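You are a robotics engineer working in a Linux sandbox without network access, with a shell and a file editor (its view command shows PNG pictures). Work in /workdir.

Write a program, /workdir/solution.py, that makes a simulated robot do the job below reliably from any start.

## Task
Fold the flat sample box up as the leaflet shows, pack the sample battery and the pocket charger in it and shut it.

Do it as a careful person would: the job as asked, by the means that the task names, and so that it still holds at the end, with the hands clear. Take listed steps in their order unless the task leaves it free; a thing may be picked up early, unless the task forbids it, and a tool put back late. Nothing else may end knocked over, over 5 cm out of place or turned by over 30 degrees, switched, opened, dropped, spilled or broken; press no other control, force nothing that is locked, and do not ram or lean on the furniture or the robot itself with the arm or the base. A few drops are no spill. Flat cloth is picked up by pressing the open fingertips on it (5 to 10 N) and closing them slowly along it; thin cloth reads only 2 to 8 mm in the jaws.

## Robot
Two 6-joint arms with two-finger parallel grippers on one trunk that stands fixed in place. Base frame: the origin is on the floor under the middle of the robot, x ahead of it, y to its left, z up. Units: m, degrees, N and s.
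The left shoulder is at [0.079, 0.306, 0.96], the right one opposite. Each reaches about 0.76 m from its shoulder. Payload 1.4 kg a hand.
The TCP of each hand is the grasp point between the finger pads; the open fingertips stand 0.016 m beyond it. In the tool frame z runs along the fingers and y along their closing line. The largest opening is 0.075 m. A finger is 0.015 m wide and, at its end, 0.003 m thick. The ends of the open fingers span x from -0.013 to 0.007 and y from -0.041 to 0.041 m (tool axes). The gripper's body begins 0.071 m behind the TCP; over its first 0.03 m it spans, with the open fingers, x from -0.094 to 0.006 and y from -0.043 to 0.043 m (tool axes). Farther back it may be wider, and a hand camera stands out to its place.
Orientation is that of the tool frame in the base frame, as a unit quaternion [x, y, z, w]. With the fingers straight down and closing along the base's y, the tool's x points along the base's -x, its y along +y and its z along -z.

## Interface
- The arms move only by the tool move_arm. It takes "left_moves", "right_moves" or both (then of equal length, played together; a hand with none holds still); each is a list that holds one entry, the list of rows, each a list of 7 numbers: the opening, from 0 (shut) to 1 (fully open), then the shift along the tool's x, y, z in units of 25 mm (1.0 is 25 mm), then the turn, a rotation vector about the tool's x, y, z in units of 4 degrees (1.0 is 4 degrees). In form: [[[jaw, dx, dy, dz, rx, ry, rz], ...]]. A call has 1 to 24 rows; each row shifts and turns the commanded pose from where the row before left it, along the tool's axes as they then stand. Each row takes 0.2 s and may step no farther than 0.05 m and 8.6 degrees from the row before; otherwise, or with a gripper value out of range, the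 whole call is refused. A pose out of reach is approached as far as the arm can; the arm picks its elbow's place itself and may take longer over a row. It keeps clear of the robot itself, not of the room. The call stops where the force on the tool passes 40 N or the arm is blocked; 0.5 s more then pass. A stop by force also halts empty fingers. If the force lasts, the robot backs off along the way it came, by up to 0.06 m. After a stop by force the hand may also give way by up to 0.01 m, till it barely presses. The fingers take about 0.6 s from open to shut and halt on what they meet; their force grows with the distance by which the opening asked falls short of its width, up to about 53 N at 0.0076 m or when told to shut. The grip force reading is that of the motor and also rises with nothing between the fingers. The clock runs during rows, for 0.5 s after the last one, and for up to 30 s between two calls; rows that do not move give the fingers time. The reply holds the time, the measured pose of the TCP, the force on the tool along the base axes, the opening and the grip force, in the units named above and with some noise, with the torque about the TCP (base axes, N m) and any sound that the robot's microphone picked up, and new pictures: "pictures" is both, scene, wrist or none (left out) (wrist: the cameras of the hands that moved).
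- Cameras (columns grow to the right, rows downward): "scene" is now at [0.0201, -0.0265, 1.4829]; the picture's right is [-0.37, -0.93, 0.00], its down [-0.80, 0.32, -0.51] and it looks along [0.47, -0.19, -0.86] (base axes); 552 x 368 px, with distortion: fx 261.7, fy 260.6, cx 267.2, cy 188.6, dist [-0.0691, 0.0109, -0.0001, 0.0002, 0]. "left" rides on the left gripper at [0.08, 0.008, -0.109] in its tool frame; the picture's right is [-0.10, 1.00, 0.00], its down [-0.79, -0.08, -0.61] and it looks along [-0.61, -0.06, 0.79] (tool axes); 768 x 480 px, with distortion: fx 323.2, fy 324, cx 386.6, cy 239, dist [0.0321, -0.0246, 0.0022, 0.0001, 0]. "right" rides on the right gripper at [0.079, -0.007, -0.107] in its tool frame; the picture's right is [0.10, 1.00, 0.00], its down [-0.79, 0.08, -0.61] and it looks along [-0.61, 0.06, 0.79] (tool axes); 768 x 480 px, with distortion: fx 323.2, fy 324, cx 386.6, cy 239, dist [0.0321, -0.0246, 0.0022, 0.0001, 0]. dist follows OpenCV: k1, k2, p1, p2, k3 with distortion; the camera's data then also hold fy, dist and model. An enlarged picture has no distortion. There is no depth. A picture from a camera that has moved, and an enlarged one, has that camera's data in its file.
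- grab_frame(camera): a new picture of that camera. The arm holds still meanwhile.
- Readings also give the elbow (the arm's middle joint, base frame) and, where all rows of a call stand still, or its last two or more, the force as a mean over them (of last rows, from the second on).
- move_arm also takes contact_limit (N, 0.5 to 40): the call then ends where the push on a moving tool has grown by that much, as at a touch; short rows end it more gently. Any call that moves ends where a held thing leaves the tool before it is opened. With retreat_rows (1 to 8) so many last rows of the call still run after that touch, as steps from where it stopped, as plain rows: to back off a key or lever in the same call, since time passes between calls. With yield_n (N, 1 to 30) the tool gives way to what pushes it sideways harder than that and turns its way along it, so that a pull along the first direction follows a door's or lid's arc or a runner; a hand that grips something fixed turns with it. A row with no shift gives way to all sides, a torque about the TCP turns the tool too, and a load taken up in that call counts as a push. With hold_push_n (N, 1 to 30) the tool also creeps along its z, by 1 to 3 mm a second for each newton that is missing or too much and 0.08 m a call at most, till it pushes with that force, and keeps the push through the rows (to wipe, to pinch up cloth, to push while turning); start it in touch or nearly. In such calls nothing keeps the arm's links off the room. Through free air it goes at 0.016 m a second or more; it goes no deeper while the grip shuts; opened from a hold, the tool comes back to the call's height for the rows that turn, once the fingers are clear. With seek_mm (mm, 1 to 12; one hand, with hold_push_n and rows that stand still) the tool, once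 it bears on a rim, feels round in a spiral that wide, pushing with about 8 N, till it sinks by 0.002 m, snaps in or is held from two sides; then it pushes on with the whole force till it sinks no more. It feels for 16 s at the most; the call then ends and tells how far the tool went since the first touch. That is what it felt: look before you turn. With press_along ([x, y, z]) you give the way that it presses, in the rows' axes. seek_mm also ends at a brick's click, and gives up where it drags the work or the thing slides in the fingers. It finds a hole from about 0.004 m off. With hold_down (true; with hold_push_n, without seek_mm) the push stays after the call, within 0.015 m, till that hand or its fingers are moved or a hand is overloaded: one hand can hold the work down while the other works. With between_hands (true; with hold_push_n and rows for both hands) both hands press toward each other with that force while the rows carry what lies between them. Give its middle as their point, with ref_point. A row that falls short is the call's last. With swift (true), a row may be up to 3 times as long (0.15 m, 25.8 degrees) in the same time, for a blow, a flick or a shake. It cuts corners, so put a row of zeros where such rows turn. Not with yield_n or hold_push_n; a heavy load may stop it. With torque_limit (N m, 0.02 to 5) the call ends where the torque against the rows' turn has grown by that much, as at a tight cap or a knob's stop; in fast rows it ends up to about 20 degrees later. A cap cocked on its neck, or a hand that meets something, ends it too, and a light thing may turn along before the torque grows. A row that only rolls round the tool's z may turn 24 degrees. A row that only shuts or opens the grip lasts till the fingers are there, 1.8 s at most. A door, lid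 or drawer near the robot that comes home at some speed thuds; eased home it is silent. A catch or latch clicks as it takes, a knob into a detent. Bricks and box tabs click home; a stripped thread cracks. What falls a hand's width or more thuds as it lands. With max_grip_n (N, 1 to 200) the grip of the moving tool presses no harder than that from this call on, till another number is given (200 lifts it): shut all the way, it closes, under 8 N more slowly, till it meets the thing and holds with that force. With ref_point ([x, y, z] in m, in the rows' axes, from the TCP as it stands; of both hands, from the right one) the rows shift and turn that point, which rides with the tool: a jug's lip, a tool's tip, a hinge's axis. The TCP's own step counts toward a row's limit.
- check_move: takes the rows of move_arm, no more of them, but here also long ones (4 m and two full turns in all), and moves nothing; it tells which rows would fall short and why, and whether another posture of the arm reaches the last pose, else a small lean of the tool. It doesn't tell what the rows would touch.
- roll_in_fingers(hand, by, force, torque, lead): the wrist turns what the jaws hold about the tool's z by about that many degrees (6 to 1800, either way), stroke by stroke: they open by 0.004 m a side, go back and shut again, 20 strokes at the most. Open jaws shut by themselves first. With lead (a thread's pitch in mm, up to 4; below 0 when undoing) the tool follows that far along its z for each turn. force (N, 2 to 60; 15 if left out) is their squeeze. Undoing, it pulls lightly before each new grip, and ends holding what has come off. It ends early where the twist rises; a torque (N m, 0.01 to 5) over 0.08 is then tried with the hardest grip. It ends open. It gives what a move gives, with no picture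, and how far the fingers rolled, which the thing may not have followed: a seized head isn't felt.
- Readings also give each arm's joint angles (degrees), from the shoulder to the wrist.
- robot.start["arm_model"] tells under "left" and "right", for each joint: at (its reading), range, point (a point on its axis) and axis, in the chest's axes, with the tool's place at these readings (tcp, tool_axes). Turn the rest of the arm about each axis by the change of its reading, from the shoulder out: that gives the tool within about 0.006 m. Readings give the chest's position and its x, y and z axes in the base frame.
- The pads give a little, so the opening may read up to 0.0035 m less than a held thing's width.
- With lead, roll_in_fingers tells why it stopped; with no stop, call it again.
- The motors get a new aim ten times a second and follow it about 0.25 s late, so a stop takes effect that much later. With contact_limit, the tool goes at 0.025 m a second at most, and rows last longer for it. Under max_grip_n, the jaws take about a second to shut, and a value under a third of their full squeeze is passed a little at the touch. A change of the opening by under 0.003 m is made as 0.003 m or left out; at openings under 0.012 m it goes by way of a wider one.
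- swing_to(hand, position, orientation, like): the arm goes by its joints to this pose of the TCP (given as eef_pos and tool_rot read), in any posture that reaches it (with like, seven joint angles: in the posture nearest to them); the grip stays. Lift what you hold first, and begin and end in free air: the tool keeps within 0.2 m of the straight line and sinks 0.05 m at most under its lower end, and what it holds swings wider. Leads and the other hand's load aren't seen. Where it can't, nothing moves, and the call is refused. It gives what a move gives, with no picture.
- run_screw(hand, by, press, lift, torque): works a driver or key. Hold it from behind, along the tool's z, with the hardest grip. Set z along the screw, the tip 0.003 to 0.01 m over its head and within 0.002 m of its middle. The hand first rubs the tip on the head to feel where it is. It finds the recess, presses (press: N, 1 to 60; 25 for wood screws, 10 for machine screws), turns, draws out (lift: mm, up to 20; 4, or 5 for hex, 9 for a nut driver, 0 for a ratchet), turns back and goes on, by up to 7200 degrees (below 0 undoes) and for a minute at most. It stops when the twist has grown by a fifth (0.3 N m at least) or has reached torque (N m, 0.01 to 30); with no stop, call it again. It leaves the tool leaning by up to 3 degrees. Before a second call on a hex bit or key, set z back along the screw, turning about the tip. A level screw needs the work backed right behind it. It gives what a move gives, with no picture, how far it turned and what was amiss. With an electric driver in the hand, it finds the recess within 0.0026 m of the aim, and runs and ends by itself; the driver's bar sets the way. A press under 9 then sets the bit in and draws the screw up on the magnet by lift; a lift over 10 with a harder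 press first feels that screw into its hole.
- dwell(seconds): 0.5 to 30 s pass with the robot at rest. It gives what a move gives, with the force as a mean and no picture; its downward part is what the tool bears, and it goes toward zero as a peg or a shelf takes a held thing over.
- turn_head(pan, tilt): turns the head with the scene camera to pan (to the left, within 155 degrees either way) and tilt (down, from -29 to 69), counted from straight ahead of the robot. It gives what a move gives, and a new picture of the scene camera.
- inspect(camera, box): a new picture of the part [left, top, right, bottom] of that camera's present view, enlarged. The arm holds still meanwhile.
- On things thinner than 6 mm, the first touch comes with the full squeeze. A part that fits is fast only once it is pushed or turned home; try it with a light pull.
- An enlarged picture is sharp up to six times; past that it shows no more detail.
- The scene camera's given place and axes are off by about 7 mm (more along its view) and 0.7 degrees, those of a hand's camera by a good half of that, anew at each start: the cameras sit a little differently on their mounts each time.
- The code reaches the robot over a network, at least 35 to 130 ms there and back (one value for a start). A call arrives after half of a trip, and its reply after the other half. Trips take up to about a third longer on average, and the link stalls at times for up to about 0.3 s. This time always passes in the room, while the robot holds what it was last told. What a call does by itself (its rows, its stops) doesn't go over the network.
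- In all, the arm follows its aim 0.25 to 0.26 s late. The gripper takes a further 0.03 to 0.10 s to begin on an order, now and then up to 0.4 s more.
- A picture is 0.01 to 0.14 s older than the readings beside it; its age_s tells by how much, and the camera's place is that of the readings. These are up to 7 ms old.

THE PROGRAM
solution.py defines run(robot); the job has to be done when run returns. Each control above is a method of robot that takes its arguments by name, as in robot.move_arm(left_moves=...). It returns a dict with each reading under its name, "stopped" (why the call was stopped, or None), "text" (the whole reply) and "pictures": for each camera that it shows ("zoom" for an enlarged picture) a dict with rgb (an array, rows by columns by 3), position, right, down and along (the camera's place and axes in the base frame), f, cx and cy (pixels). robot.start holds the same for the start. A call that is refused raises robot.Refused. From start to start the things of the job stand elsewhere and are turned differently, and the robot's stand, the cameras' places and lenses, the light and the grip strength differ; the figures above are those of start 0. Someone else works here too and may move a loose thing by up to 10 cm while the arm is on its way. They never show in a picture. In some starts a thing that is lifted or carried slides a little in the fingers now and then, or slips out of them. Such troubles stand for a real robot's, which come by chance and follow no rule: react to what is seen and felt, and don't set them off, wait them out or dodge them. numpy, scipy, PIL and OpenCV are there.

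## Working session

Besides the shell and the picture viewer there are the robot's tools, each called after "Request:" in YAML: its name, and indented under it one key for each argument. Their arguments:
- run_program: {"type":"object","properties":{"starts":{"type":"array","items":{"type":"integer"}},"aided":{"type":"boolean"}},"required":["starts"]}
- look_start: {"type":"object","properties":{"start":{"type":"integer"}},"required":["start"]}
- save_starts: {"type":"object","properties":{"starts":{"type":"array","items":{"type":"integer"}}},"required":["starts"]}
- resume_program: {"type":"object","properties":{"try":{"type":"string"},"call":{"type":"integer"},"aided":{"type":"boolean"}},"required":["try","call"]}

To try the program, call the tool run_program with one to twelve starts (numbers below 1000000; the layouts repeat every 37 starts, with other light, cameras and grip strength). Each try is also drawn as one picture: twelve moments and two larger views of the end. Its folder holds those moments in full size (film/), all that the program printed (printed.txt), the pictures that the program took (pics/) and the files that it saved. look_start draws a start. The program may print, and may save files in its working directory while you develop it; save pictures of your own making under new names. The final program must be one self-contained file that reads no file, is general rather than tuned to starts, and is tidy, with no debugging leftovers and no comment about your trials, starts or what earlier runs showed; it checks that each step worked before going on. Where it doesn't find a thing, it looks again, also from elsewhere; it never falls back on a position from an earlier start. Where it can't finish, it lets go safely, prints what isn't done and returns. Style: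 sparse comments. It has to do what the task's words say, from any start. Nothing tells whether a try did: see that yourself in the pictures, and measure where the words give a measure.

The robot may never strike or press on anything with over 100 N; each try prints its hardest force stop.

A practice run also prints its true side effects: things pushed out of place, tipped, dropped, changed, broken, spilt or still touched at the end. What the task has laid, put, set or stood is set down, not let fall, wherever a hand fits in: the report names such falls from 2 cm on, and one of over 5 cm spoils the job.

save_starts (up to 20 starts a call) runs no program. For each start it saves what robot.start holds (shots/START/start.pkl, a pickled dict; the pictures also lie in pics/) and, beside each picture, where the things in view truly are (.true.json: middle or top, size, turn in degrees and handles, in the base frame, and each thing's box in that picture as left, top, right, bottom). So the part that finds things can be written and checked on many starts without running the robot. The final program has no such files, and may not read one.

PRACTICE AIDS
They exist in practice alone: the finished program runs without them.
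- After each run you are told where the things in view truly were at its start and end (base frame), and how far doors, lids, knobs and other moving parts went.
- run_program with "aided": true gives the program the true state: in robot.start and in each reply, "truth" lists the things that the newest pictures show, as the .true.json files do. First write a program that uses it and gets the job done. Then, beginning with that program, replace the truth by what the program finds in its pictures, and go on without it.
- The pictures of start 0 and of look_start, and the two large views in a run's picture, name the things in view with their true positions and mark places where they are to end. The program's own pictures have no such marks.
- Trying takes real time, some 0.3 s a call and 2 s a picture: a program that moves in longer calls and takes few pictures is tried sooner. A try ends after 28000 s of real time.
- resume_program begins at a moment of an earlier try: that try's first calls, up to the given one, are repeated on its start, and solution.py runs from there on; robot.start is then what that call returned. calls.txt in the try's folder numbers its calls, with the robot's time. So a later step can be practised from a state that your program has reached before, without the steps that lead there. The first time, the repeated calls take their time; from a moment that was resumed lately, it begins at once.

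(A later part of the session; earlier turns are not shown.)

```bash
cd /workdir; cat src/c_box.py src/d_sight.py
```

```text
Panel = collections.namedtuple('Panel', 'parent hinge axis outline')
CARD = 0.0015  # half the card's thickness
FRONT = ('front wall', 'wall top', 'inner wall')
BACK = ('back wall', 'lid', 'flap')
TRAY = FRONT + ('far side', 'near side', 'far front ear', 'near front ear')
WALLS = TRAY + ('far back ear', 'near back ear')


def part(kind, sx):
    return ('far ' if sx > 0 else 'near ') + kind


def lineage(name):
    return [name] + lineage(PANELS[name].parent) if name != 'floor' else []


def cut_panels():
    """The flat blank about the middle of its floor: x to the far side, y to the lid."""
    panels = {}

    def add(name, parent, outward, corners):
        outline = np.c_[cv2.convexHull(np.float32(corners))[:, 0], np.zeros(len(corners))] / 1e3
        hinge = outward * (outline @ outward).min()
        panels[name] = Panel(parent, hinge, cross(outward, Z), outline)

    for name, parent, (y0, y1), (x0, x1) in (
            ('floor', None, (-66.5, 66.5), (86.5, 86.5)),
            ('front wall', 'floor', (-66.5, -124.7), (88, 88)),
            ('wall top', 'front wall', (-124.7, -131.6), (86.5, 86.5)),
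            ('inner wall', 'wall top', (-131.6, -189.2), (83.7, 81.2)),
            ('back wall', 'floor', (66.5, 124.4), (86.3, 86.3)),
            ('lid', 'back wall', (124.4, 247.5), (82.4, 82.4)),
            ('flap', 'lid', (247.5, 297.8), (76.8, 65.4))):
        add(name, parent, Y * np.sign(y1), [(x0, y0), (x1, y1), (-x1, y1), (-x0, y0)])
    side = np.array([(86.5, -63.3), (144.5, -63.3), (144.5, 63.3), (86.5, 63.3)])
    ear = np.array([(90, 63.3), (142.8, 63.3), (142.8, 104), (133, 124), (90, 124)])
    wing = np.array([(82, 132), (91.5, 133.5), (103, 142), (115.5, 158), (131, 185), (131, 222),
                     (82, 241)])
    for sx in (1, -1):
        add(part('side', sx), 'floor', X * sx, side * [sx, 1])
        add(part('front ear', sx), part('side', sx), -Y, ear * [sx, -1])
        add(part('back ear', sx), part('side', sx), Y, ear * [sx, 1])
        add(part('wing', sx), 'lid', X * sx, wing * [sx, 1])
    return panels


def edge_samples(outline, step, trim):
    """Points along an anticlockwise outline, their outward normals and the lengths they cover."""
    samples = []
    for a, b in zip(outline, np.roll(outline, -1, 0)):
        length = np.linalg.norm(b - a)
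        if length > 0.009:
            count, along = max(2, int(length / step)), (b - a) / length
            samples += [(a + along * u, cross(along, Z), length / count)
                        for u in np.linspace(trim, length - trim, count)]
    return [np.array(column) for column in zip(*samples)]


def area_samples(outline, step=0.016):
    low, high = outline.min(0), outline.max(0)
    xs, ys = (np.linspace(a, b, int((b - a) / step) + 2) for a, b in zip(low[:2], high[:2]))
    polygon = np.float32(outline[:, :2])
    return np.array([(x, y, 0) for x in xs for y in ys
                     if cv2.pointPolygonTest(polygon, (x, y), True) > -0.003])


PANELS = cut_panels()
EDGES = {name: edge_samples(panel.outline, 0.009, 0.004) for name, panel in PANELS.items()}
AREAS = {name: area_samples(panel.outline) for name, panel in PANELS.items()}
HALF_OUTLINE = np.array([
    (32, -189.2), (34, -192.4), (62, -192.4), (64, -189.2), (81.2, -189.2), (83.7, -131.6),
    (88, -126.5), (90, -124), (133, -124), (142.8, -104), (142.8, -64.3), (144.5, -64.3),
    (144.5, 64.3), (142.8, 64.3), (142.8, 104), (133, 124), (90, 124), (86.3, 125.6), (82.4, 132),
    (91.5, 133.5), (103, 142), (115.5, 158), (131, 185), (131, 222), (82.4, 241), (82.4, 248.7),
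    (76.8, 248.7), (65.4, 297.8)]) @ np.eye(3)[:2] / 1e3
OUTLINE = edge_samples(np.r_[HALF_OUTLINE, HALF_OUTLINE[::-1] * [-1, 1, 1]], 0.004, 0.003)


class Box:
    """The box at a place (x, y, yaw) with its creases at given angles."""

    def __init__(self, place, angles=()):
        self.place, self.B = np.array(place, float), rot(Z, place[2])
        self.angles = {**dict.fromkeys(PANELS, 0.0), **dict(angles)}
        self.frames = {None: (self.B, vec(*place[:2], TABLE + CARD))}

    def __getitem__(self, name):
        return self.angles[name]

    def moved(self, place):
        return Box(place, self.angles)

    def bent(self, names, *angles):
        names = [names] if isinstance(names, str) else names
        return Box(self.place, {**self.angles, **dict(zip(names, angles))})

    def bend_to(self, other):
        return sum(abs(other[name] - self[name]) for name in PANELS)

    def frame(self, name):
        if name not in self.frames:
            panel = PANELS[name]
            R, origin = self.frame(panel.parent)
            S = R @ rot(panel.axis, self[name]) if self[name] else R
            self.frames[name] = S, origin + (R - S) @ panel.hinge
        return self.frames[name]

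    def axes(self, name):
        return self.frame(name)[0].T

    def put(self, name, points):
        R, origin = self.frame(name)
        return origin + points @ R.T

    def at(self, name, x, y, z=0):
        return self.put(name, vec(x, y, z))

    def local(self, points):
        return (points - self.at('floor', 0, 0)) @ self.B

    def cloud(self, names=PANELS):
        points = np.concatenate([self.put(name, AREAS[name]) for name in names])
        return np.c_[points, np.zeros(len(points))]

    def solids(self, names=PANELS):
        outlines = {name: PANELS[name].outline for name in names}
        return [self.put(name, np.r_[outline + CARD * Z, outline - CARD * Z])
                for name, outline in outlines.items()]

    def visible_edges(self, eye):
        """Points on the panels' edges that no other panel hides, with a step along each edge."""
        points = np.concatenate([self.put(name, EDGES[name][0]) for name in PANELS])
        steps = np.concatenate([cross(Z, normal) * length[:, None] @ self.axes(name)
                                for name, (_, normal, length) in EDGES.items()])
        seen = np.ones(len(points), bool)
        for name, (rim, normal, _) in EDGES.items():
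            R, origin = self.frame(name)
            local, viewer = (points - origin) @ R, (eye - origin) @ R
            behind = np.flatnonzero(local[:, 2] * np.sign(viewer[2]) < -0.002)
            local = local[behind]
            hits = local + (viewer - local) * local[:, 2:] / (local[:, 2:] - viewer[2])
            seen[behind[(hits @ normal.T < (rim * normal).sum(1)).all(1)]] = False
        return points[seen], steps[seen]


class Item:
    """A thing to pack: its size (length, width, height), and its place along the box's x."""

    def __init__(self, name, size, blue, berth):
        self.name, self.size, self.blue, self.berth = name, vec(*size), blue, berth
        self.place, self.packed = None, False

    def moved(self, place):
        item = copy.copy(self)
        item.place = place
        return item

    def near(self, other, distance):
        return other is not None and np.linalg.norm((other.place - self.place)[:2]) < distance

    def in_berth(self, box):
        return self.moved(vec(*box.at('floor', self.berth, 0.004)[:2], box.place[2] + 90))

    def put(self, fractions):
        fractions = np.array(list(fractions))
        return vec(*self.place[:2], TABLE) + fractions * self.size @ rot(Z, self.place[2]).T

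    def top(self):
        return self.put([(0, 0, 1)])[0]

    def solids(self):
        return [self.put(itertools.product((-0.5, 0.5), (-0.5, 0.5), (0, 1)))]

    def cloud(self):
        points = self.put(itertools.product(np.linspace(-0.5, 0.5, 5), (-0.5, 0, 0.5), [1]))
        return np.c_[points, np.zeros(len(points))]
APEX = vec(0.0059, 0, 0.0144)  # where the fingertips' outline peaks in a hand camera's picture


class Picture:
    def __init__(self, data, arms):
        flip = arms[0].flip
        self.rgb, self.position = data['rgb'], data['position'] * flip
        self.axes = (np.array([data[key] for key in ('right', 'down', 'along')]) * flip).T
        self.f, self.centre = vec(data['f'], data.get('fy', data['f'])), vec(data['cx'], data['cy'])
        self.dist = np.array(data.get('dist', [0] * 5), float)
        self.size = np.array(self.rgb.shape[1::-1])
        self.clear = np.ones(self.rgb.shape[:2], np.uint8)
        for arm in arms:
            self.hide(arm.outline())

    def hide(self, balls):
        for (x, y, z), radius in zip((balls[:, :3] - self.position) @ self.axes, balls[:, 3]):
            if z > radius + 0.04 and np.hypot(x, y) < 2.5 * z:
                radius = (radius + min(0.016, 0.08 * z)) * np.linalg.norm([x, y, z]) / z ** 2
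                centre = self.centre + self.f * vec(x, y) / z
                cv2.circle(self.clear, centre.astype(int).tolist(), int(radius * self.f[0]), 0, -1)

    def moved(self, shift, turn):
        picture = copy.copy(self)
        picture.position, picture.axes = self.position + shift, turn @ self.axes
        return picture

    def project(self, points):
        local = (points - self.position) @ self.axes
        x, y = np.moveaxis(local[..., :2] / np.maximum(local[..., 2:], 1e-3), -1, 0)
        k1, k2, p1, p2, _ = self.dist
        r = np.minimum(x * x + y * y, 3)
        k = 1 + k1 * r + k2 * r * r
        return self.centre + self.f * np.stack([x * k + 2 * p1 * x * y + p2 * (r + 2 * x * x),
                                                y * k + 2 * p2 * x * y + p1 * (r + 2 * y * y)], -1)

    def ray(self, pixel):
        distorted = ((pixel - self.centre) / self.f)[None, None]
        return self.axes @ np.r_[cv2.undistortPoints(distorted, np.eye(3), self.dist)[0, 0], 1]

    def align(self, box, reaches):
        """Moves the camera till the flat blank's outline fits; also gives the fit's information."""
        rgb = self.rgb.astype(np.float32)
        white = white_of(rgb[::3, ::3].reshape(-1, 3))
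        warmth = cv2.GaussianBlur(rgb[..., 0] / white[0] - rgb[..., 2] / white[2], (0, 0), 0.7)
        light = (rgb / white).mean(2)
        rim, outward = box.put('floor', OUTLINE[0] + CARD * Z), OUTLINE[1] @ box.B.T
        picture = self
        for reach in reaches:
            pixels = picture.project(rim)
            inside = ((pixels > 4) & (pixels < self.size - 5)).all(1)
            if inside.sum() < 40:
                return None
            points, normals, pixels = rim[inside], outward[inside], pixels[inside]
            along = picture.project(points + 0.001 * cross(Z, normals)) - pixels
            across = along[:, ::-1] * [1, -1] / np.linalg.norm(along, axis=1)[:, None]
            out = picture.project(points + 0.001 * normals) - pixels
            across *= np.sign((across * out).sum(1))[:, None]
            scan = np.arange(-reach - 2, reach + 2.01, 0.5)
            profile = sample(warmth, pixels[:, None] + across[:, None] * scan[:, None])
            drop, scan = profile[:, :-4] - profile[:, 4:], scan[2:-2]
            peak = np.argmax(drop * (1 - 0.3 * np.abs(scan) / reach), 1).clip(1, len(scan) - 2)
            a, b, c = (drop[np.arange(len(peak)), peak + k] for k in (-1, 0, 1))
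            found = scan[peak] + 0.25 * np.clip((a - c) / np.minimum(a - 2 * b + c, -1e-6), -2, 2)
            good = (b > 0.08) & (sample(light, pixels + across * (found + 7)[:, None]) > 0.45)
            trust = good * np.where(((points - picture.position) * normals).sum(1) < 0, 0.3, 1)
            J = np.stack([((picture.moved(d[:3], expm(d[3:])).project(points) - pixels) * across)
                          .sum(1) / 1e-4 for d in np.eye(6) * 1e-4], 1)
            change, damping = np.zeros(6), np.diag([1, 1, 1, .04, .04, .04]) * (40 * reach) ** 2
            for _ in range(6):
                miss = found - J @ change
                weight = trust / (1 + (4 * miss / reach) ** 2) ** 2
                information = J.T @ (J * weight[:, None])
                change = np.linalg.solve(information + damping, J.T @ (weight * found))
            picture = picture.moved(change[:3], expm(change[3:]))
        fitting = (good & (np.abs(miss) < 1.5)).sum()
        return (picture, information) if fitting > max(60, 0.7 * good.sum()) else None

    def mount_error(self, arm):
        """How far the open fingertips show from where the camera's given place puts them."""
        light = cv2.GaussianBlur(self.rgb.max(2).astype(np.float32), (0, 0), 0.6)
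        span, rays = arm.width + 0.003, []
        for sy in (-1, 1):
            u, v = self.project(arm.p + arm.R @ (APEX + sy * span / 2 * Y)).astype(int)
            window = cv2.resize(light[v - 40:v + 50, u - 40:u + 40], None, fx=4, fy=4,
                                interpolation=cv2.INTER_CUBIC)
            dark, bright = np.percentile(window[-40:], 12), np.percentile(window[:120], 40)
            labels = cv2.connectedComponents(np.uint8(window < (dark + bright) / 2))[1]
            if bright < dark + 40 or not labels[-1].any():
                return None
            y, x = np.nonzero(labels == np.bincount(labels[-1])[1:].argmax() + 1)
            top = y < y.min() + 14
            if y.min() < 10 or not 100 < top.sum() < 450:
                return None
            ray = self.ray((vec(x[top].mean(), y[top].mean()) + 0.5) / 4 + (u - 40.5, v - 40.5))
            rays.append(ray @ arm.R / np.linalg.norm((ray @ arm.R)[::2]))
        apex = np.mean(rays, 0) * span / (rays[1][1] - rays[0][1])
        return (self.position - arm.p) @ arm.R + apex - APEX


def sample(image, pixels):
    return map_coordinates(image, [pixels[..., 1], pixels[..., 0]], order=1, mode='nearest')


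def warmth_of(rgb):
    return (rgb[..., 0] - rgb[..., 2]) / (rgb[..., 0] + rgb[..., 2] + 0.1)


def white_of(colours):
    """The colour of the table or a label: pale, and cooler than the card."""
    pallor = colours.min(1)
    pale = colours[pallor >= 0.6 * np.percentile(pallor, 98)]
    warmth = warmth_of(pale)
    return np.maximum(np.percentile(pale[warmth < np.percentile(warmth, 10) + 0.08], 60, 0), 1)


def disc(radius):
    return cv2.getStructuringElement(cv2.MORPH_ELLIPSE, (2 * int(radius) + 1,) * 2)


def crowding(pixels, tx, ty, length, span=9):
    """How many edges fall together at each point; they have to share its evidence."""
    pairs = cKDTree(pixels).query_pairs(span, output_type='ndarray')
    i, j = np.r_[pairs, pairs[:, ::-1]].T
    dx, dy = (pixels[j] - pixels[i]).T
    along, across = np.abs(dx * tx[i] + dy * ty[i]), dx * ty[i] - dy * tx[i]
    shares = length[j] * (1 - along / span) * np.exp(-(across / 3) ** 2)
    return np.maximum((length + np.bincount(i, shares, len(pixels))) / span, 1)


class TopView:
    """A picture redrawn as it falls on the table, in colours relative to the table's."""

    def __init__(self, picture, low, high, scale):
        self.eye, self.low, self.scale = picture.position, np.array(low), scale
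        x, y = np.meshgrid(*(np.arange(a, b, scale) for a, b in zip(low, high)))
        self.grid = np.dstack([x, y])
        pixels = np.float32(picture.project(np.dstack([x, y, np.full_like(x, TABLE)])))
        rgb = np.float32(cv2.remap(picture.rgb, pixels, None, cv2.INTER_LINEAR))
        self.clear = cv2.remap(picture.clear, pixels, None, cv2.INTER_NEAREST) > 0
        rgb /= white_of(rgb[self.clear]) if self.clear.any() else 1
        self.warmth = warmth_of(rgb)
        self.light, self.blue = rgb.mean(2), self.warmth < -0.13
        self.card = self.evidence(np.clip((self.warmth - 0.115) / 0.05, -1, 1))
        self.card[self.grown(np.uint8(self.blue), 0.003) > 0] = 0
        smooth = cv2.GaussianBlur(np.log(self.light + 0.1), (0, 0), 0.9)
        gx, gy = (cv2.Sobel(smooth, cv2.CV_32F, *d) * self.clear / 8 for d in ((1, 0), (0, 1)))
        self.slopes = [cv2.GaussianBlur(g, (0, 0), 1.2) for g in (gx * gx, gx * gy, gy * gy)]

    def evidence(self, votes):
        return np.float32(np.where(self.clear, votes, 0))

    def grown(self, mask, margin):
        return cv2.dilate(mask, disc(margin / self.scale))

    def pixels(self, points):
        rays = points - self.eye
        reach = (TABLE - self.eye[2]) / np.minimum(rays[:, 2:], -0.01)
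        return (self.eye[:2] + rays[:, :2] * reach - self.low) / self.scale

    def silhouette(self, solids, shape=None, shift=0):
        mask = np.zeros(shape or self.light.shape, np.uint8)
        for solid in solids:
            corners = np.int32((self.pixels(solid) + shift) * 16)
            cv2.fillConvexPoly(mask, cv2.convexHull(corners), 1, shift=4)
        return mask

    def covered(self, things, margin):
        solids = [solid for thing in things for solid in thing.solids()]
        return self.grown(self.silhouette(solids), margin) > 0

    def cover(self, thing, evidence):
        """The area of the thing's outline that looks like it, less what does not, in mm2."""
        mask = self.silhouette(thing.solids())
        return cv2.mean(evidence, mask)[0] * cv2.countNonZero(mask) * (1e3 * self.scale) ** 2

    def agreement(self, thing, evidence):
        """From 1 down: how well the outline is filled, and how free the band round it is."""
        mask = self.silhouette(thing.solids())
        band = self.grown(mask, 0.012) > self.grown(mask, 0.003)
        inside, outside = evidence[mask > 0], evidence[band]
        return min(inside.sum() / (np.abs(inside).sum() + 0.02 * inside.size + 1),
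                   -outside.sum() / (np.abs(outside).sum() + 1) + 0.2)

    def locate(self, thing, evidence, yaws, radius):
        """The thing at its best place in the whole view."""
        half, found = int(radius / self.scale), []
        shift = half - (thing.place[:2] - self.low) / self.scale
        for yaw in yaws:
            turned = thing.moved(vec(*thing.place[:2], yaw))
            mask = self.silhouette(turned.solids(), (2 * half + 1,) * 2, shift)
            kernel = np.float32(2 * mask) - self.grown(mask, 0.016)
            fit = cv2.filter2D(evidence, -1, kernel, borderType=cv2.BORDER_CONSTANT)
            _, score, _, (u, v) = cv2.minMaxLoc(fit)
            found.append((score, *self.grid[v, u], yaw))
        return thing.moved(vec(*max(found)[1:]))

    def settle(self, thing, evidence):
        steps = np.diag([3 * self.scale, 3 * self.scale, 3])
        place = climb(lambda x: self.cover(thing.moved(x), evidence), thing.place, steps)[0]
        return thing.moved(place)

    def match(self, box):
        points, steps = box.visible_edges(self.eye)
        pixels = self.pixels(points)
        along = self.pixels(points + steps) - pixels
        length = np.linalg.norm(along, axis=1) + 1e-6
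        (tx, ty), (xx, xy, yy) = along.T / length, (sample(g, pixels) for g in self.slopes)
        energy = np.maximum(ty * ty * xx - 2 * tx * ty * xy + tx * tx * yy, 0)
        weight = length * (xx + yy > 0) / crowding(pixels, tx, ty, length)
        edges = (energy / (energy + 0.02 ** 2) - 0.35) @ weight * 1e3 * self.scale
        sunk = max(0, TABLE - points[:, 2].min())
        return self.cover(box, self.card) + 5 * edges - 2e5 * sunk

    def fit(self, box, loose, group):
        """Refines the place and the loose creases, after trying all angles for the group."""
        for _ in range(2 if group else 0):
            scan = np.arange(0, 110, (4, 10, 15)[len(group) - 1])
            tried = [box.bent(group, *a) for a in itertools.product(scan, repeat=len(group))]
            tried = sorted(tried, key=lambda b: -self.cover(b, self.card))[:60]
            tried = sorted(tried, key=lambda b: -self.match(b))[:2 * len(group) - 1] + [box]
            standing = len(group) == 1 and box[group[0]] > 76  # edge-on, its lean hardly shows
            box = max((self.refine(b, group, 2) for b in tried),
                      key=lambda b: self.match(b) - 12 * standing * min(box.bend_to(b), 15))
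            box = self.refine(box, sorted(loose), 4)
        return box if group else self.refine(box, sorted(loose), 4)

    def refine(self, box, names, rounds):
        def shaped(x):
            return box.moved(x[:3]).bent(names, *x[3:])

        def score(x):
            return self.match(shaped(x)) - 8 * box.bend_to(shaped(x))

        start = np.r_[box.place, [box[name] for name in names]]
        steps = list(np.diag([0.003, 0.003, 1.5] + [6] * len(names)))
        steps += [steps[3 + k] - steps[3 + names.index(PANELS[name].parent)]
                  for k, name in enumerate(names)
                  if PANELS[name].parent in names and name in FRONT + BACK]
        return shaped(climb(score, start, np.array(steps), rounds)[0])

    def casing(self, item):
        dark = (self.light < 0.5) & (self.warmth < 0.15) & ~self.blue
        return (self.blue if item.blue else dark) & self.clear

    def enclosed(self, casing):
        """A casing's colour, filled in with the label that it surrounds."""
        mask = np.uint8(casing)
        for contour in cv2.findContours(mask, cv2.RETR_LIST, cv2.CHAIN_APPROX_SIMPLE)[0]:
            hull = cv2.convexHull(contour)
            if cv2.contourArea(hull) * self.scale ** 2 < 0.008:
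                cv2.fillConvexPoly(mask, hull, 1)
        return mask & (self.warmth < 0.15)

    def looks_like(self, item, box):
        """Evidence for the item; none against it in deep shade or behind the box's walls."""
        casing = self.casing(item)
        if not item.blue:
            casing &= self.grown(self.enclosed(self.blue), 0.003) == 0
        unknown = self.silhouette(box.solids(WALLS)) | (self.light < 0.3)
        return self.evidence(np.where(self.enclosed(casing), 1, unknown - 1.0))

    def shows(self, item, evidence):
        outline = self.silhouette(item.solids()) > 0
        share = self.casing(item)[outline].sum() / ((evidence[outline] != 0).sum() + 1)
        seen = (evidence[outline] > 0).sum() * self.scale ** 2 / (item.size[0] * item.size[1])
        return self.agreement(item, evidence) > 0.6 and 0.15 < share < 0.8 and seen > 0.4


class Table:
    """The table's front edge, its free spots, and the leaflet as a wall of points."""

    def __init__(self, view, things):
        taken = view.covered(things, 0.02)
        self.edge = self.front_edge(view, view.clear & ~taken)
        x, y = view.grid[..., 0], view.grid[..., 1]
        printed = (view.slopes[0] + view.slopes[2] > 0.03 ** 2) & view.clear & ~taken
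        printed = np.uint8(printed & (x > self.edge + 0.1) & (np.abs(y) < 0.42))
        for operation in (cv2.MORPH_CLOSE, cv2.MORPH_OPEN):
            printed = cv2.morphologyEx(printed, operation, disc(0.012 / view.scale))
        rows = np.flatnonzero(printed.any(1))[::4]
        feet = view.grid[rows, printed[rows].argmax(1)]
        self.wall = np.array([(x + 0.45 * up, y, TABLE + up, 0.01) for x, y in feet if x < 0.8
                              for up in np.arange(0, 0.28, 0.025)] + [(1, 0, TABLE, 0)])
        bare = (view.light > 0.7) & (np.abs(view.warmth) < 0.07) & view.clear & (printed == 0)
        depth = cv2.distanceTransform(np.uint8((bare | taken) & (x > self.edge)), cv2.DIST_L2, 5)
        self.spots = view.grid[::3, ::3][depth[::3, ::3] * view.scale > 0.055]

    @staticmethod
    def front_edge(view, free):
        """The x of the farthest line across the view at which the light drops toward the robot."""
        light = np.where(free, np.log(view.light + 0.1), np.nan)
        drop = np.roll(light, -2, 1) - np.roll(light, 2, 1)
        xs = np.arange(0.17, 0.42, 0.002)
        x, slope, y = np.meshgrid(xs, np.linspace(-0.04, 0.04, 9), np.arange(-0.4, 0.4, 0.01),
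                                  indexing='ij')
        drops = sample(drop, (np.stack([x + slope * y, y], -1) - view.low) / view.scale)
        score = (np.nansum(drops.clip(-0.1, 0.4), 2) / (np.isfinite(drops).sum(2) + 2)).max(1)
        last = xs[score >= min(0.13, score.max())][-1]
        return xs[np.argmax(score * (xs > last - 0.02) * (xs <= last))]
```

```bash
cd /workdir; cat src/e_cell.py
```

```text
WHOLE_TABLE = (0.1, -0.7), (0.9, 0.7)


class Cell(Rig):
    """The rig with its cameras, and what it knows of the box, the items and the table."""

    def __init__(self, robot):
        super().__init__(robot)
        self.box = self.table = self.pan = self.overview = None
        self.items = [Item('battery', (0.085, 0.05, 0.017), True, -0.034),
                      Item('charger', (0.068, 0.044, 0.018), False, 0.036)]
        self.head_error, self.pressed = (ZERO, np.eye(3)), False

    def placed_items(self, but=None):
        return [item.in_berth(self.box) if item.packed else item for item in self.items
                if item.place is not None and not (but and but.name == item.name)]

    def obstacles(self, but=None):
        if self.table is None:
            return super().obstacles()
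        clouds = [thing.cloud() for thing in [self.box] + self.placed_items(but)]
        return np.concatenate(clouds + [self.table.wall])

    def face(self, pan):
        if pan != self.pan:
            reply = self.call('turn_head', pan=pan, tilt=60)
            self.pan, self.overview = pan, Picture(reply['pictures']['scene'], self.arms)

    def head_picture(self, low, high):
        """An enlarged picture of that part of the table."""
        corners = self.overview.project(
            np.array([(x, y, TABLE) for x, y in itertools.product(*zip(low, high))]))
        size = self.overview.size
        half = size / 2 * np.clip((np.ptp(corners, axis=0) / size).max(), 0.17, 1)
        middle = np.clip((corners.min(0) + corners.max(0)) / 2, half, size - half)
        frame = np.r_[middle - half, middle + half].round().astype(int).tolist()
        reply = self.call('inspect', camera='scene', box=frame)
        picture = Picture(reply['pictures']['zoom'], self.arms)
        (shift, turn), axes = self.head_error, picture.axes
        return picture.moved(axes @ shift, axes @ turn @ axes.T)

    def hand_picture(self, arm):
        picture = Picture(self.call('grab_frame', camera=arm.name)['pictures'][arm.name], self.arms)
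        if arm.jaw == 1 and (mount := picture.mount_error(arm)) is not None:
            arm.mounts += [mount] if np.abs(mount).max() < 0.015 else []
        tip, R = arm.real()
        turn, mount = R @ arm.R.T, np.median(arm.mounts or [ZERO], 0)
        position = tip - R @ (TIP + mount) + turn @ (picture.position - arm.p)
        return picture.moved(position - picture.position, turn)

    def view(self, low, high, scale, arm=None):
        picture = self.hand_picture(arm) if arm else self.head_picture(low, high)
        return TopView(picture, low, high, scale)

    def lookouts(self):
        """Brings one camera after the other to bear on the table; None stands for the head's."""
        for pan in (0, 25, -25):
            self.face(pan)
            yield None
        for arm in self.arms:
            self.travel({arm: Pose(vec(0.33, 0.24 * arm.side, 0.99), tool(-20 * arm.side), 0)})
            yield arm
            self.park()

    def around_box(self):
        corners = np.array([self.box.at('floor', x, y)
                            for x in (-0.17, 0.17) for y in (-0.22, 0.33)])
        return corners.min(0)[:2] - [0, 0.02], corners.max(0)[:2] + [0.07, 0.02]

    def box_view(self):
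        self.face(0)
        view = self.view(*self.around_box(), 0.001)
        view.card[view.covered(self.placed_items(), 0.012) & (view.card < 0)] = 0
        return view

    def feel_card(self, arm):
        if arm.width < 0.0009:
            raise Hitch('the card is not between the fingers')

    def see(self, group=()):
        """Measures the box anew; the creases in the group may have any angle by now."""
        loose = {parent for name in group for parent in lineage(name)}
        if self.clicks >= 2:
            self.box = self.box.bent(TRAY, 90, 81, 98, 90, 90, 90, 90)
            loose, group = loose - set(TRAY), [name for name in group if name not in TRAY]
        elif group == FRONT:
            loose |= set(TRAY)
        lookouts = self.lookouts()
        while True:
            view = self.box_view()
            box = view.fit(self.box, loose, group)
            if view.agreement(box, view.card) > 0.78:
                roll = box['wall top'] + box['inner wall']
                top = min(0.6 * roll, 81)
                self.box = box.bent(FRONT[1:], top, roll - top)
                return
            if (arm := next(lookouts, False)) is False:
                raise Hitch('the box is not to be seen')
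            view = self.view(*WHOLE_TABLE, 0.004, arm)
            yaws = self.box.place[2] + np.arange(-48, 49, 6)
            self.box = view.settle(view.locate(self.box, view.card, yaws, 0.34), view.card)
            self.park()

    def spot(self, item, arm=None, radius=0.1):
        """The item as a close look near its supposed place shows it, or None."""
        view = self.view(item.place[:2] - radius, item.place[:2] + radius, 0.0015, arm)
        evidence = view.looks_like(item, self.box)
        item = view.settle(view.locate(item, evidence, range(0, 180, 10), 0.08), evidence)
        return item if view.shows(item, evidence) else None

    def find(self, item):
        self.face(0)
        guess, item.place = item.moved(item.place), None
        if guess.place is not None and guess.near(found := self.spot(guess), 0.03):
            item.place = found.place
            return
        for arm in self.lookouts():
            view = self.view(*WHOLE_TABLE, 0.004, arm)
            evidence = view.looks_like(item, self.box)
            for _ in range(3):
                guess = view.locate(item.moved(vec(0.45, 0, 0)), evidence, range(0, 180, 15), 0.08)
                if guess.near(found := self.spot(guess, arm), 0.03):
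                    item.place = found.place
                    return
                evidence[np.linalg.norm(view.grid - guess.place[:2], axis=2) < 0.06] = -1
        raise Hitch(f'the {item.name} is not to be seen')

    def survey(self):
        """Finds the blank, the items and the table. A lid lying to the right mirrors the world."""
        for arm in self.lookouts():
            view = self.view(*WHOLE_TABLE, 0.004, arm)
            box = view.locate(Box((0.42, 0, 0)), view.card, range(-180, 180, 6), 0.34)
            self.box = view.settle(box, view.card)
            if view.agreement(self.box, view.card) > 0.7:
                break
        else:
            raise Hitch('the flat box is not to be seen')
        x, y, yaw = self.box.place
        if abs(yaw) > 90:
            self.left, self.right, self.pan = self.right, self.left, None
            self.box = Box((x, -y, wrap(180 - yaw)))
            for arm in self.arms:
                arm.mirror()
        self.park()
        self.head_error = ZERO, np.eye(3)
        self.see()
        picture = self.head_picture(*self.around_box())
        if fit := picture.align(self.box, (8, 5, 4, 3, 3, 3)):
            self.head_error = ((fit[0].position - picture.position) @ picture.axes,
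                               picture.axes.T @ fit[0].axes)
        for item in self.items:
            self.find(item)
        self.face(0)
        self.table = Table(self.view(*WHOLE_TABLE, 0.004), [self.box] + self.items)

    def approach(self, goals):
        """Brings the hands up to the box, and checks that it still lies where it was seen."""
        self.travel(goals)
        view = self.box_view()
        box = view.refine(self.box, [], 2)
        if (np.abs(box.place - self.box.place) > (0.008, 0.008, 4)).any():
            raise Hitch('the box has moved')

    def sight(self, arm, pose):
        """Learns the arm's error from its camera's picture of the flat blank."""
        self.approach({arm: pose})
        picture, (tip, R) = self.hand_picture(arm), arm.real()
        view = TopView(picture, *self.around_box(), 0.004)
        seen = view.settle(self.box, view.card)
        turn = self.box.B @ seen.B.T
        eye = self.box.at('floor', 0, 0) + turn @ (picture.position - seen.at('floor', 0, 0))
        guess = picture.moved(eye - picture.position, turn)
        if fit := guess.align(self.box, (30, 20, 12, 8, 5, 4, 3, 3)):
            turn = fit[0].axes @ picture.axes.T
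            lever, J = turn @ (tip - picture.position), np.eye(6)
            J[:3, 3:] = cross(np.eye(3), lever).T
            noise = 0.16 * J @ np.linalg.inv(fit[1] + 1e-3 * np.eye(6)) @ J.T
            arm.learn(fit[0].position + lever, turn @ R, noise)

    def calibrate(self, count):
        spots = (((-0.05, 0.14, 0.08), -30, 0), ((-0.08, 0.04, 0.08), -75, 30),
                 ((0.06, 0.03, 0.06), -60, 15), ((-0.06, 0.09, 0.05), 0, 20),
                 ((-0.02, 0.11, 0.05), -100, 15), ((-0.02, 0.08, 0.09), -45, 10))
        for arm in self.arms:
            for offset, azimuth, tilt in spots[arm.sightings:] + spots[:arm.sightings]:
                if arm.sightings < count:
                    tip = self.box.at('floor', 0, 0.04) + vec(*offset) * [1, arm.side, 1]
                    tip[0] = np.clip(tip[0], 0.3, min(0.46, self.table.wall[:, 0].min() - 0.11))
                    poses = [Pose(point, tool(azimuth * arm.side, tilt), 1)
                             for point in np.linspace(tip, (0.35, 0.2 * arm.side, tip[2]), 12)]
                    self.sight(arm, roomy(poses, lambda pose: leeway(self, {arm: [pose]})))
            self.park()


class Rehearsal:
    """Stands in for the cell, to tell the least room that an action has with the box at a place."""
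    other = Rig.other

    def __init__(self, cell, place, action):
        self.left, self.right, self.table, self.clicks = cell.left, cell.right, cell.table, 0
        self.box, self.joints, self.jaws, self.bodies = cell.box.moved(place), {}, {}, {}
        self.swept = [self.box.cloud()]
        self.rooms = [gap(self.swept[0], self.table.wall) - 0.012,
                      place[0] - self.table.edge - 0.05]
        action(self)
        self.least = min(self.rooms)

    def wait(self, *_):
        pass

    feel_card = expect = wait

    def approach(self, goals):
        self.go({arm: [pose] for arm, pose in goals.items()})

    def go(self, ways, **_):
        for poses in itertools.zip_longest(*ways.values()):
            for arm, pose in zip(ways, poses):
                if pose:
                    self.take(arm, pose)
            if len(self.bodies) == 2:
                self.rooms.append(arms_gap(*self.bodies.values()) + 0.004)

    def track(self, ways, *_):
        self.go(ways)
        return dict.fromkeys(ways, ZERO)

    def take(self, arm, pose):
        q, miss = arm.solve(pose.tip, pose.R, self.joints.get(arm))
        self.joints[arm], command = q, arm.loaded(q, pose)
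        self.jaws[arm] = self.jaws.get(arm, 0) if pose.jaw is None else pose.jaw
        true, believed = self.bodies[arm] = arm.body(q, self.jaws[arm], command)
        self.swept.append(true[SOLID][true[SOLID, 2] - true[SOLID, 3] < TABLE + 0.03])
        self.rooms += [arm.slack(q, command) - miss, trunk_gap(believed) - 0.018,
                       gap(true[SOLID], self.table.wall)]
        x, _, z = pose.tip + pose.R @ pose.at - (self.table.edge, 0, TABLE)
        if pose.force[2] < -5:
            self.rooms.append(x + (0.03 if z > 0.02 else -0.004))
        elif pose.force[2] < 0 and z < 0.005:
            self.rooms.append(abs(x + 0.004) - 0.014)


def leeway(cell, ways):
    """The least room that the arms have along these ways."""
    rehearsal = Rehearsal(cell, cell.box.place, lambda stand_in: stand_in.go(ways))
    return min(rehearsal.rooms[2:])


def roomy(options, space, enough=0.015):
    """The first option that leaves space enough, or else the one that leaves most."""
    tried = []
    for option in options:
        tried.append((space(option), option))
        if tried[-1][0] >= enough:
            break
    return max(tried, key=lambda pair: pair[0])[1]
```

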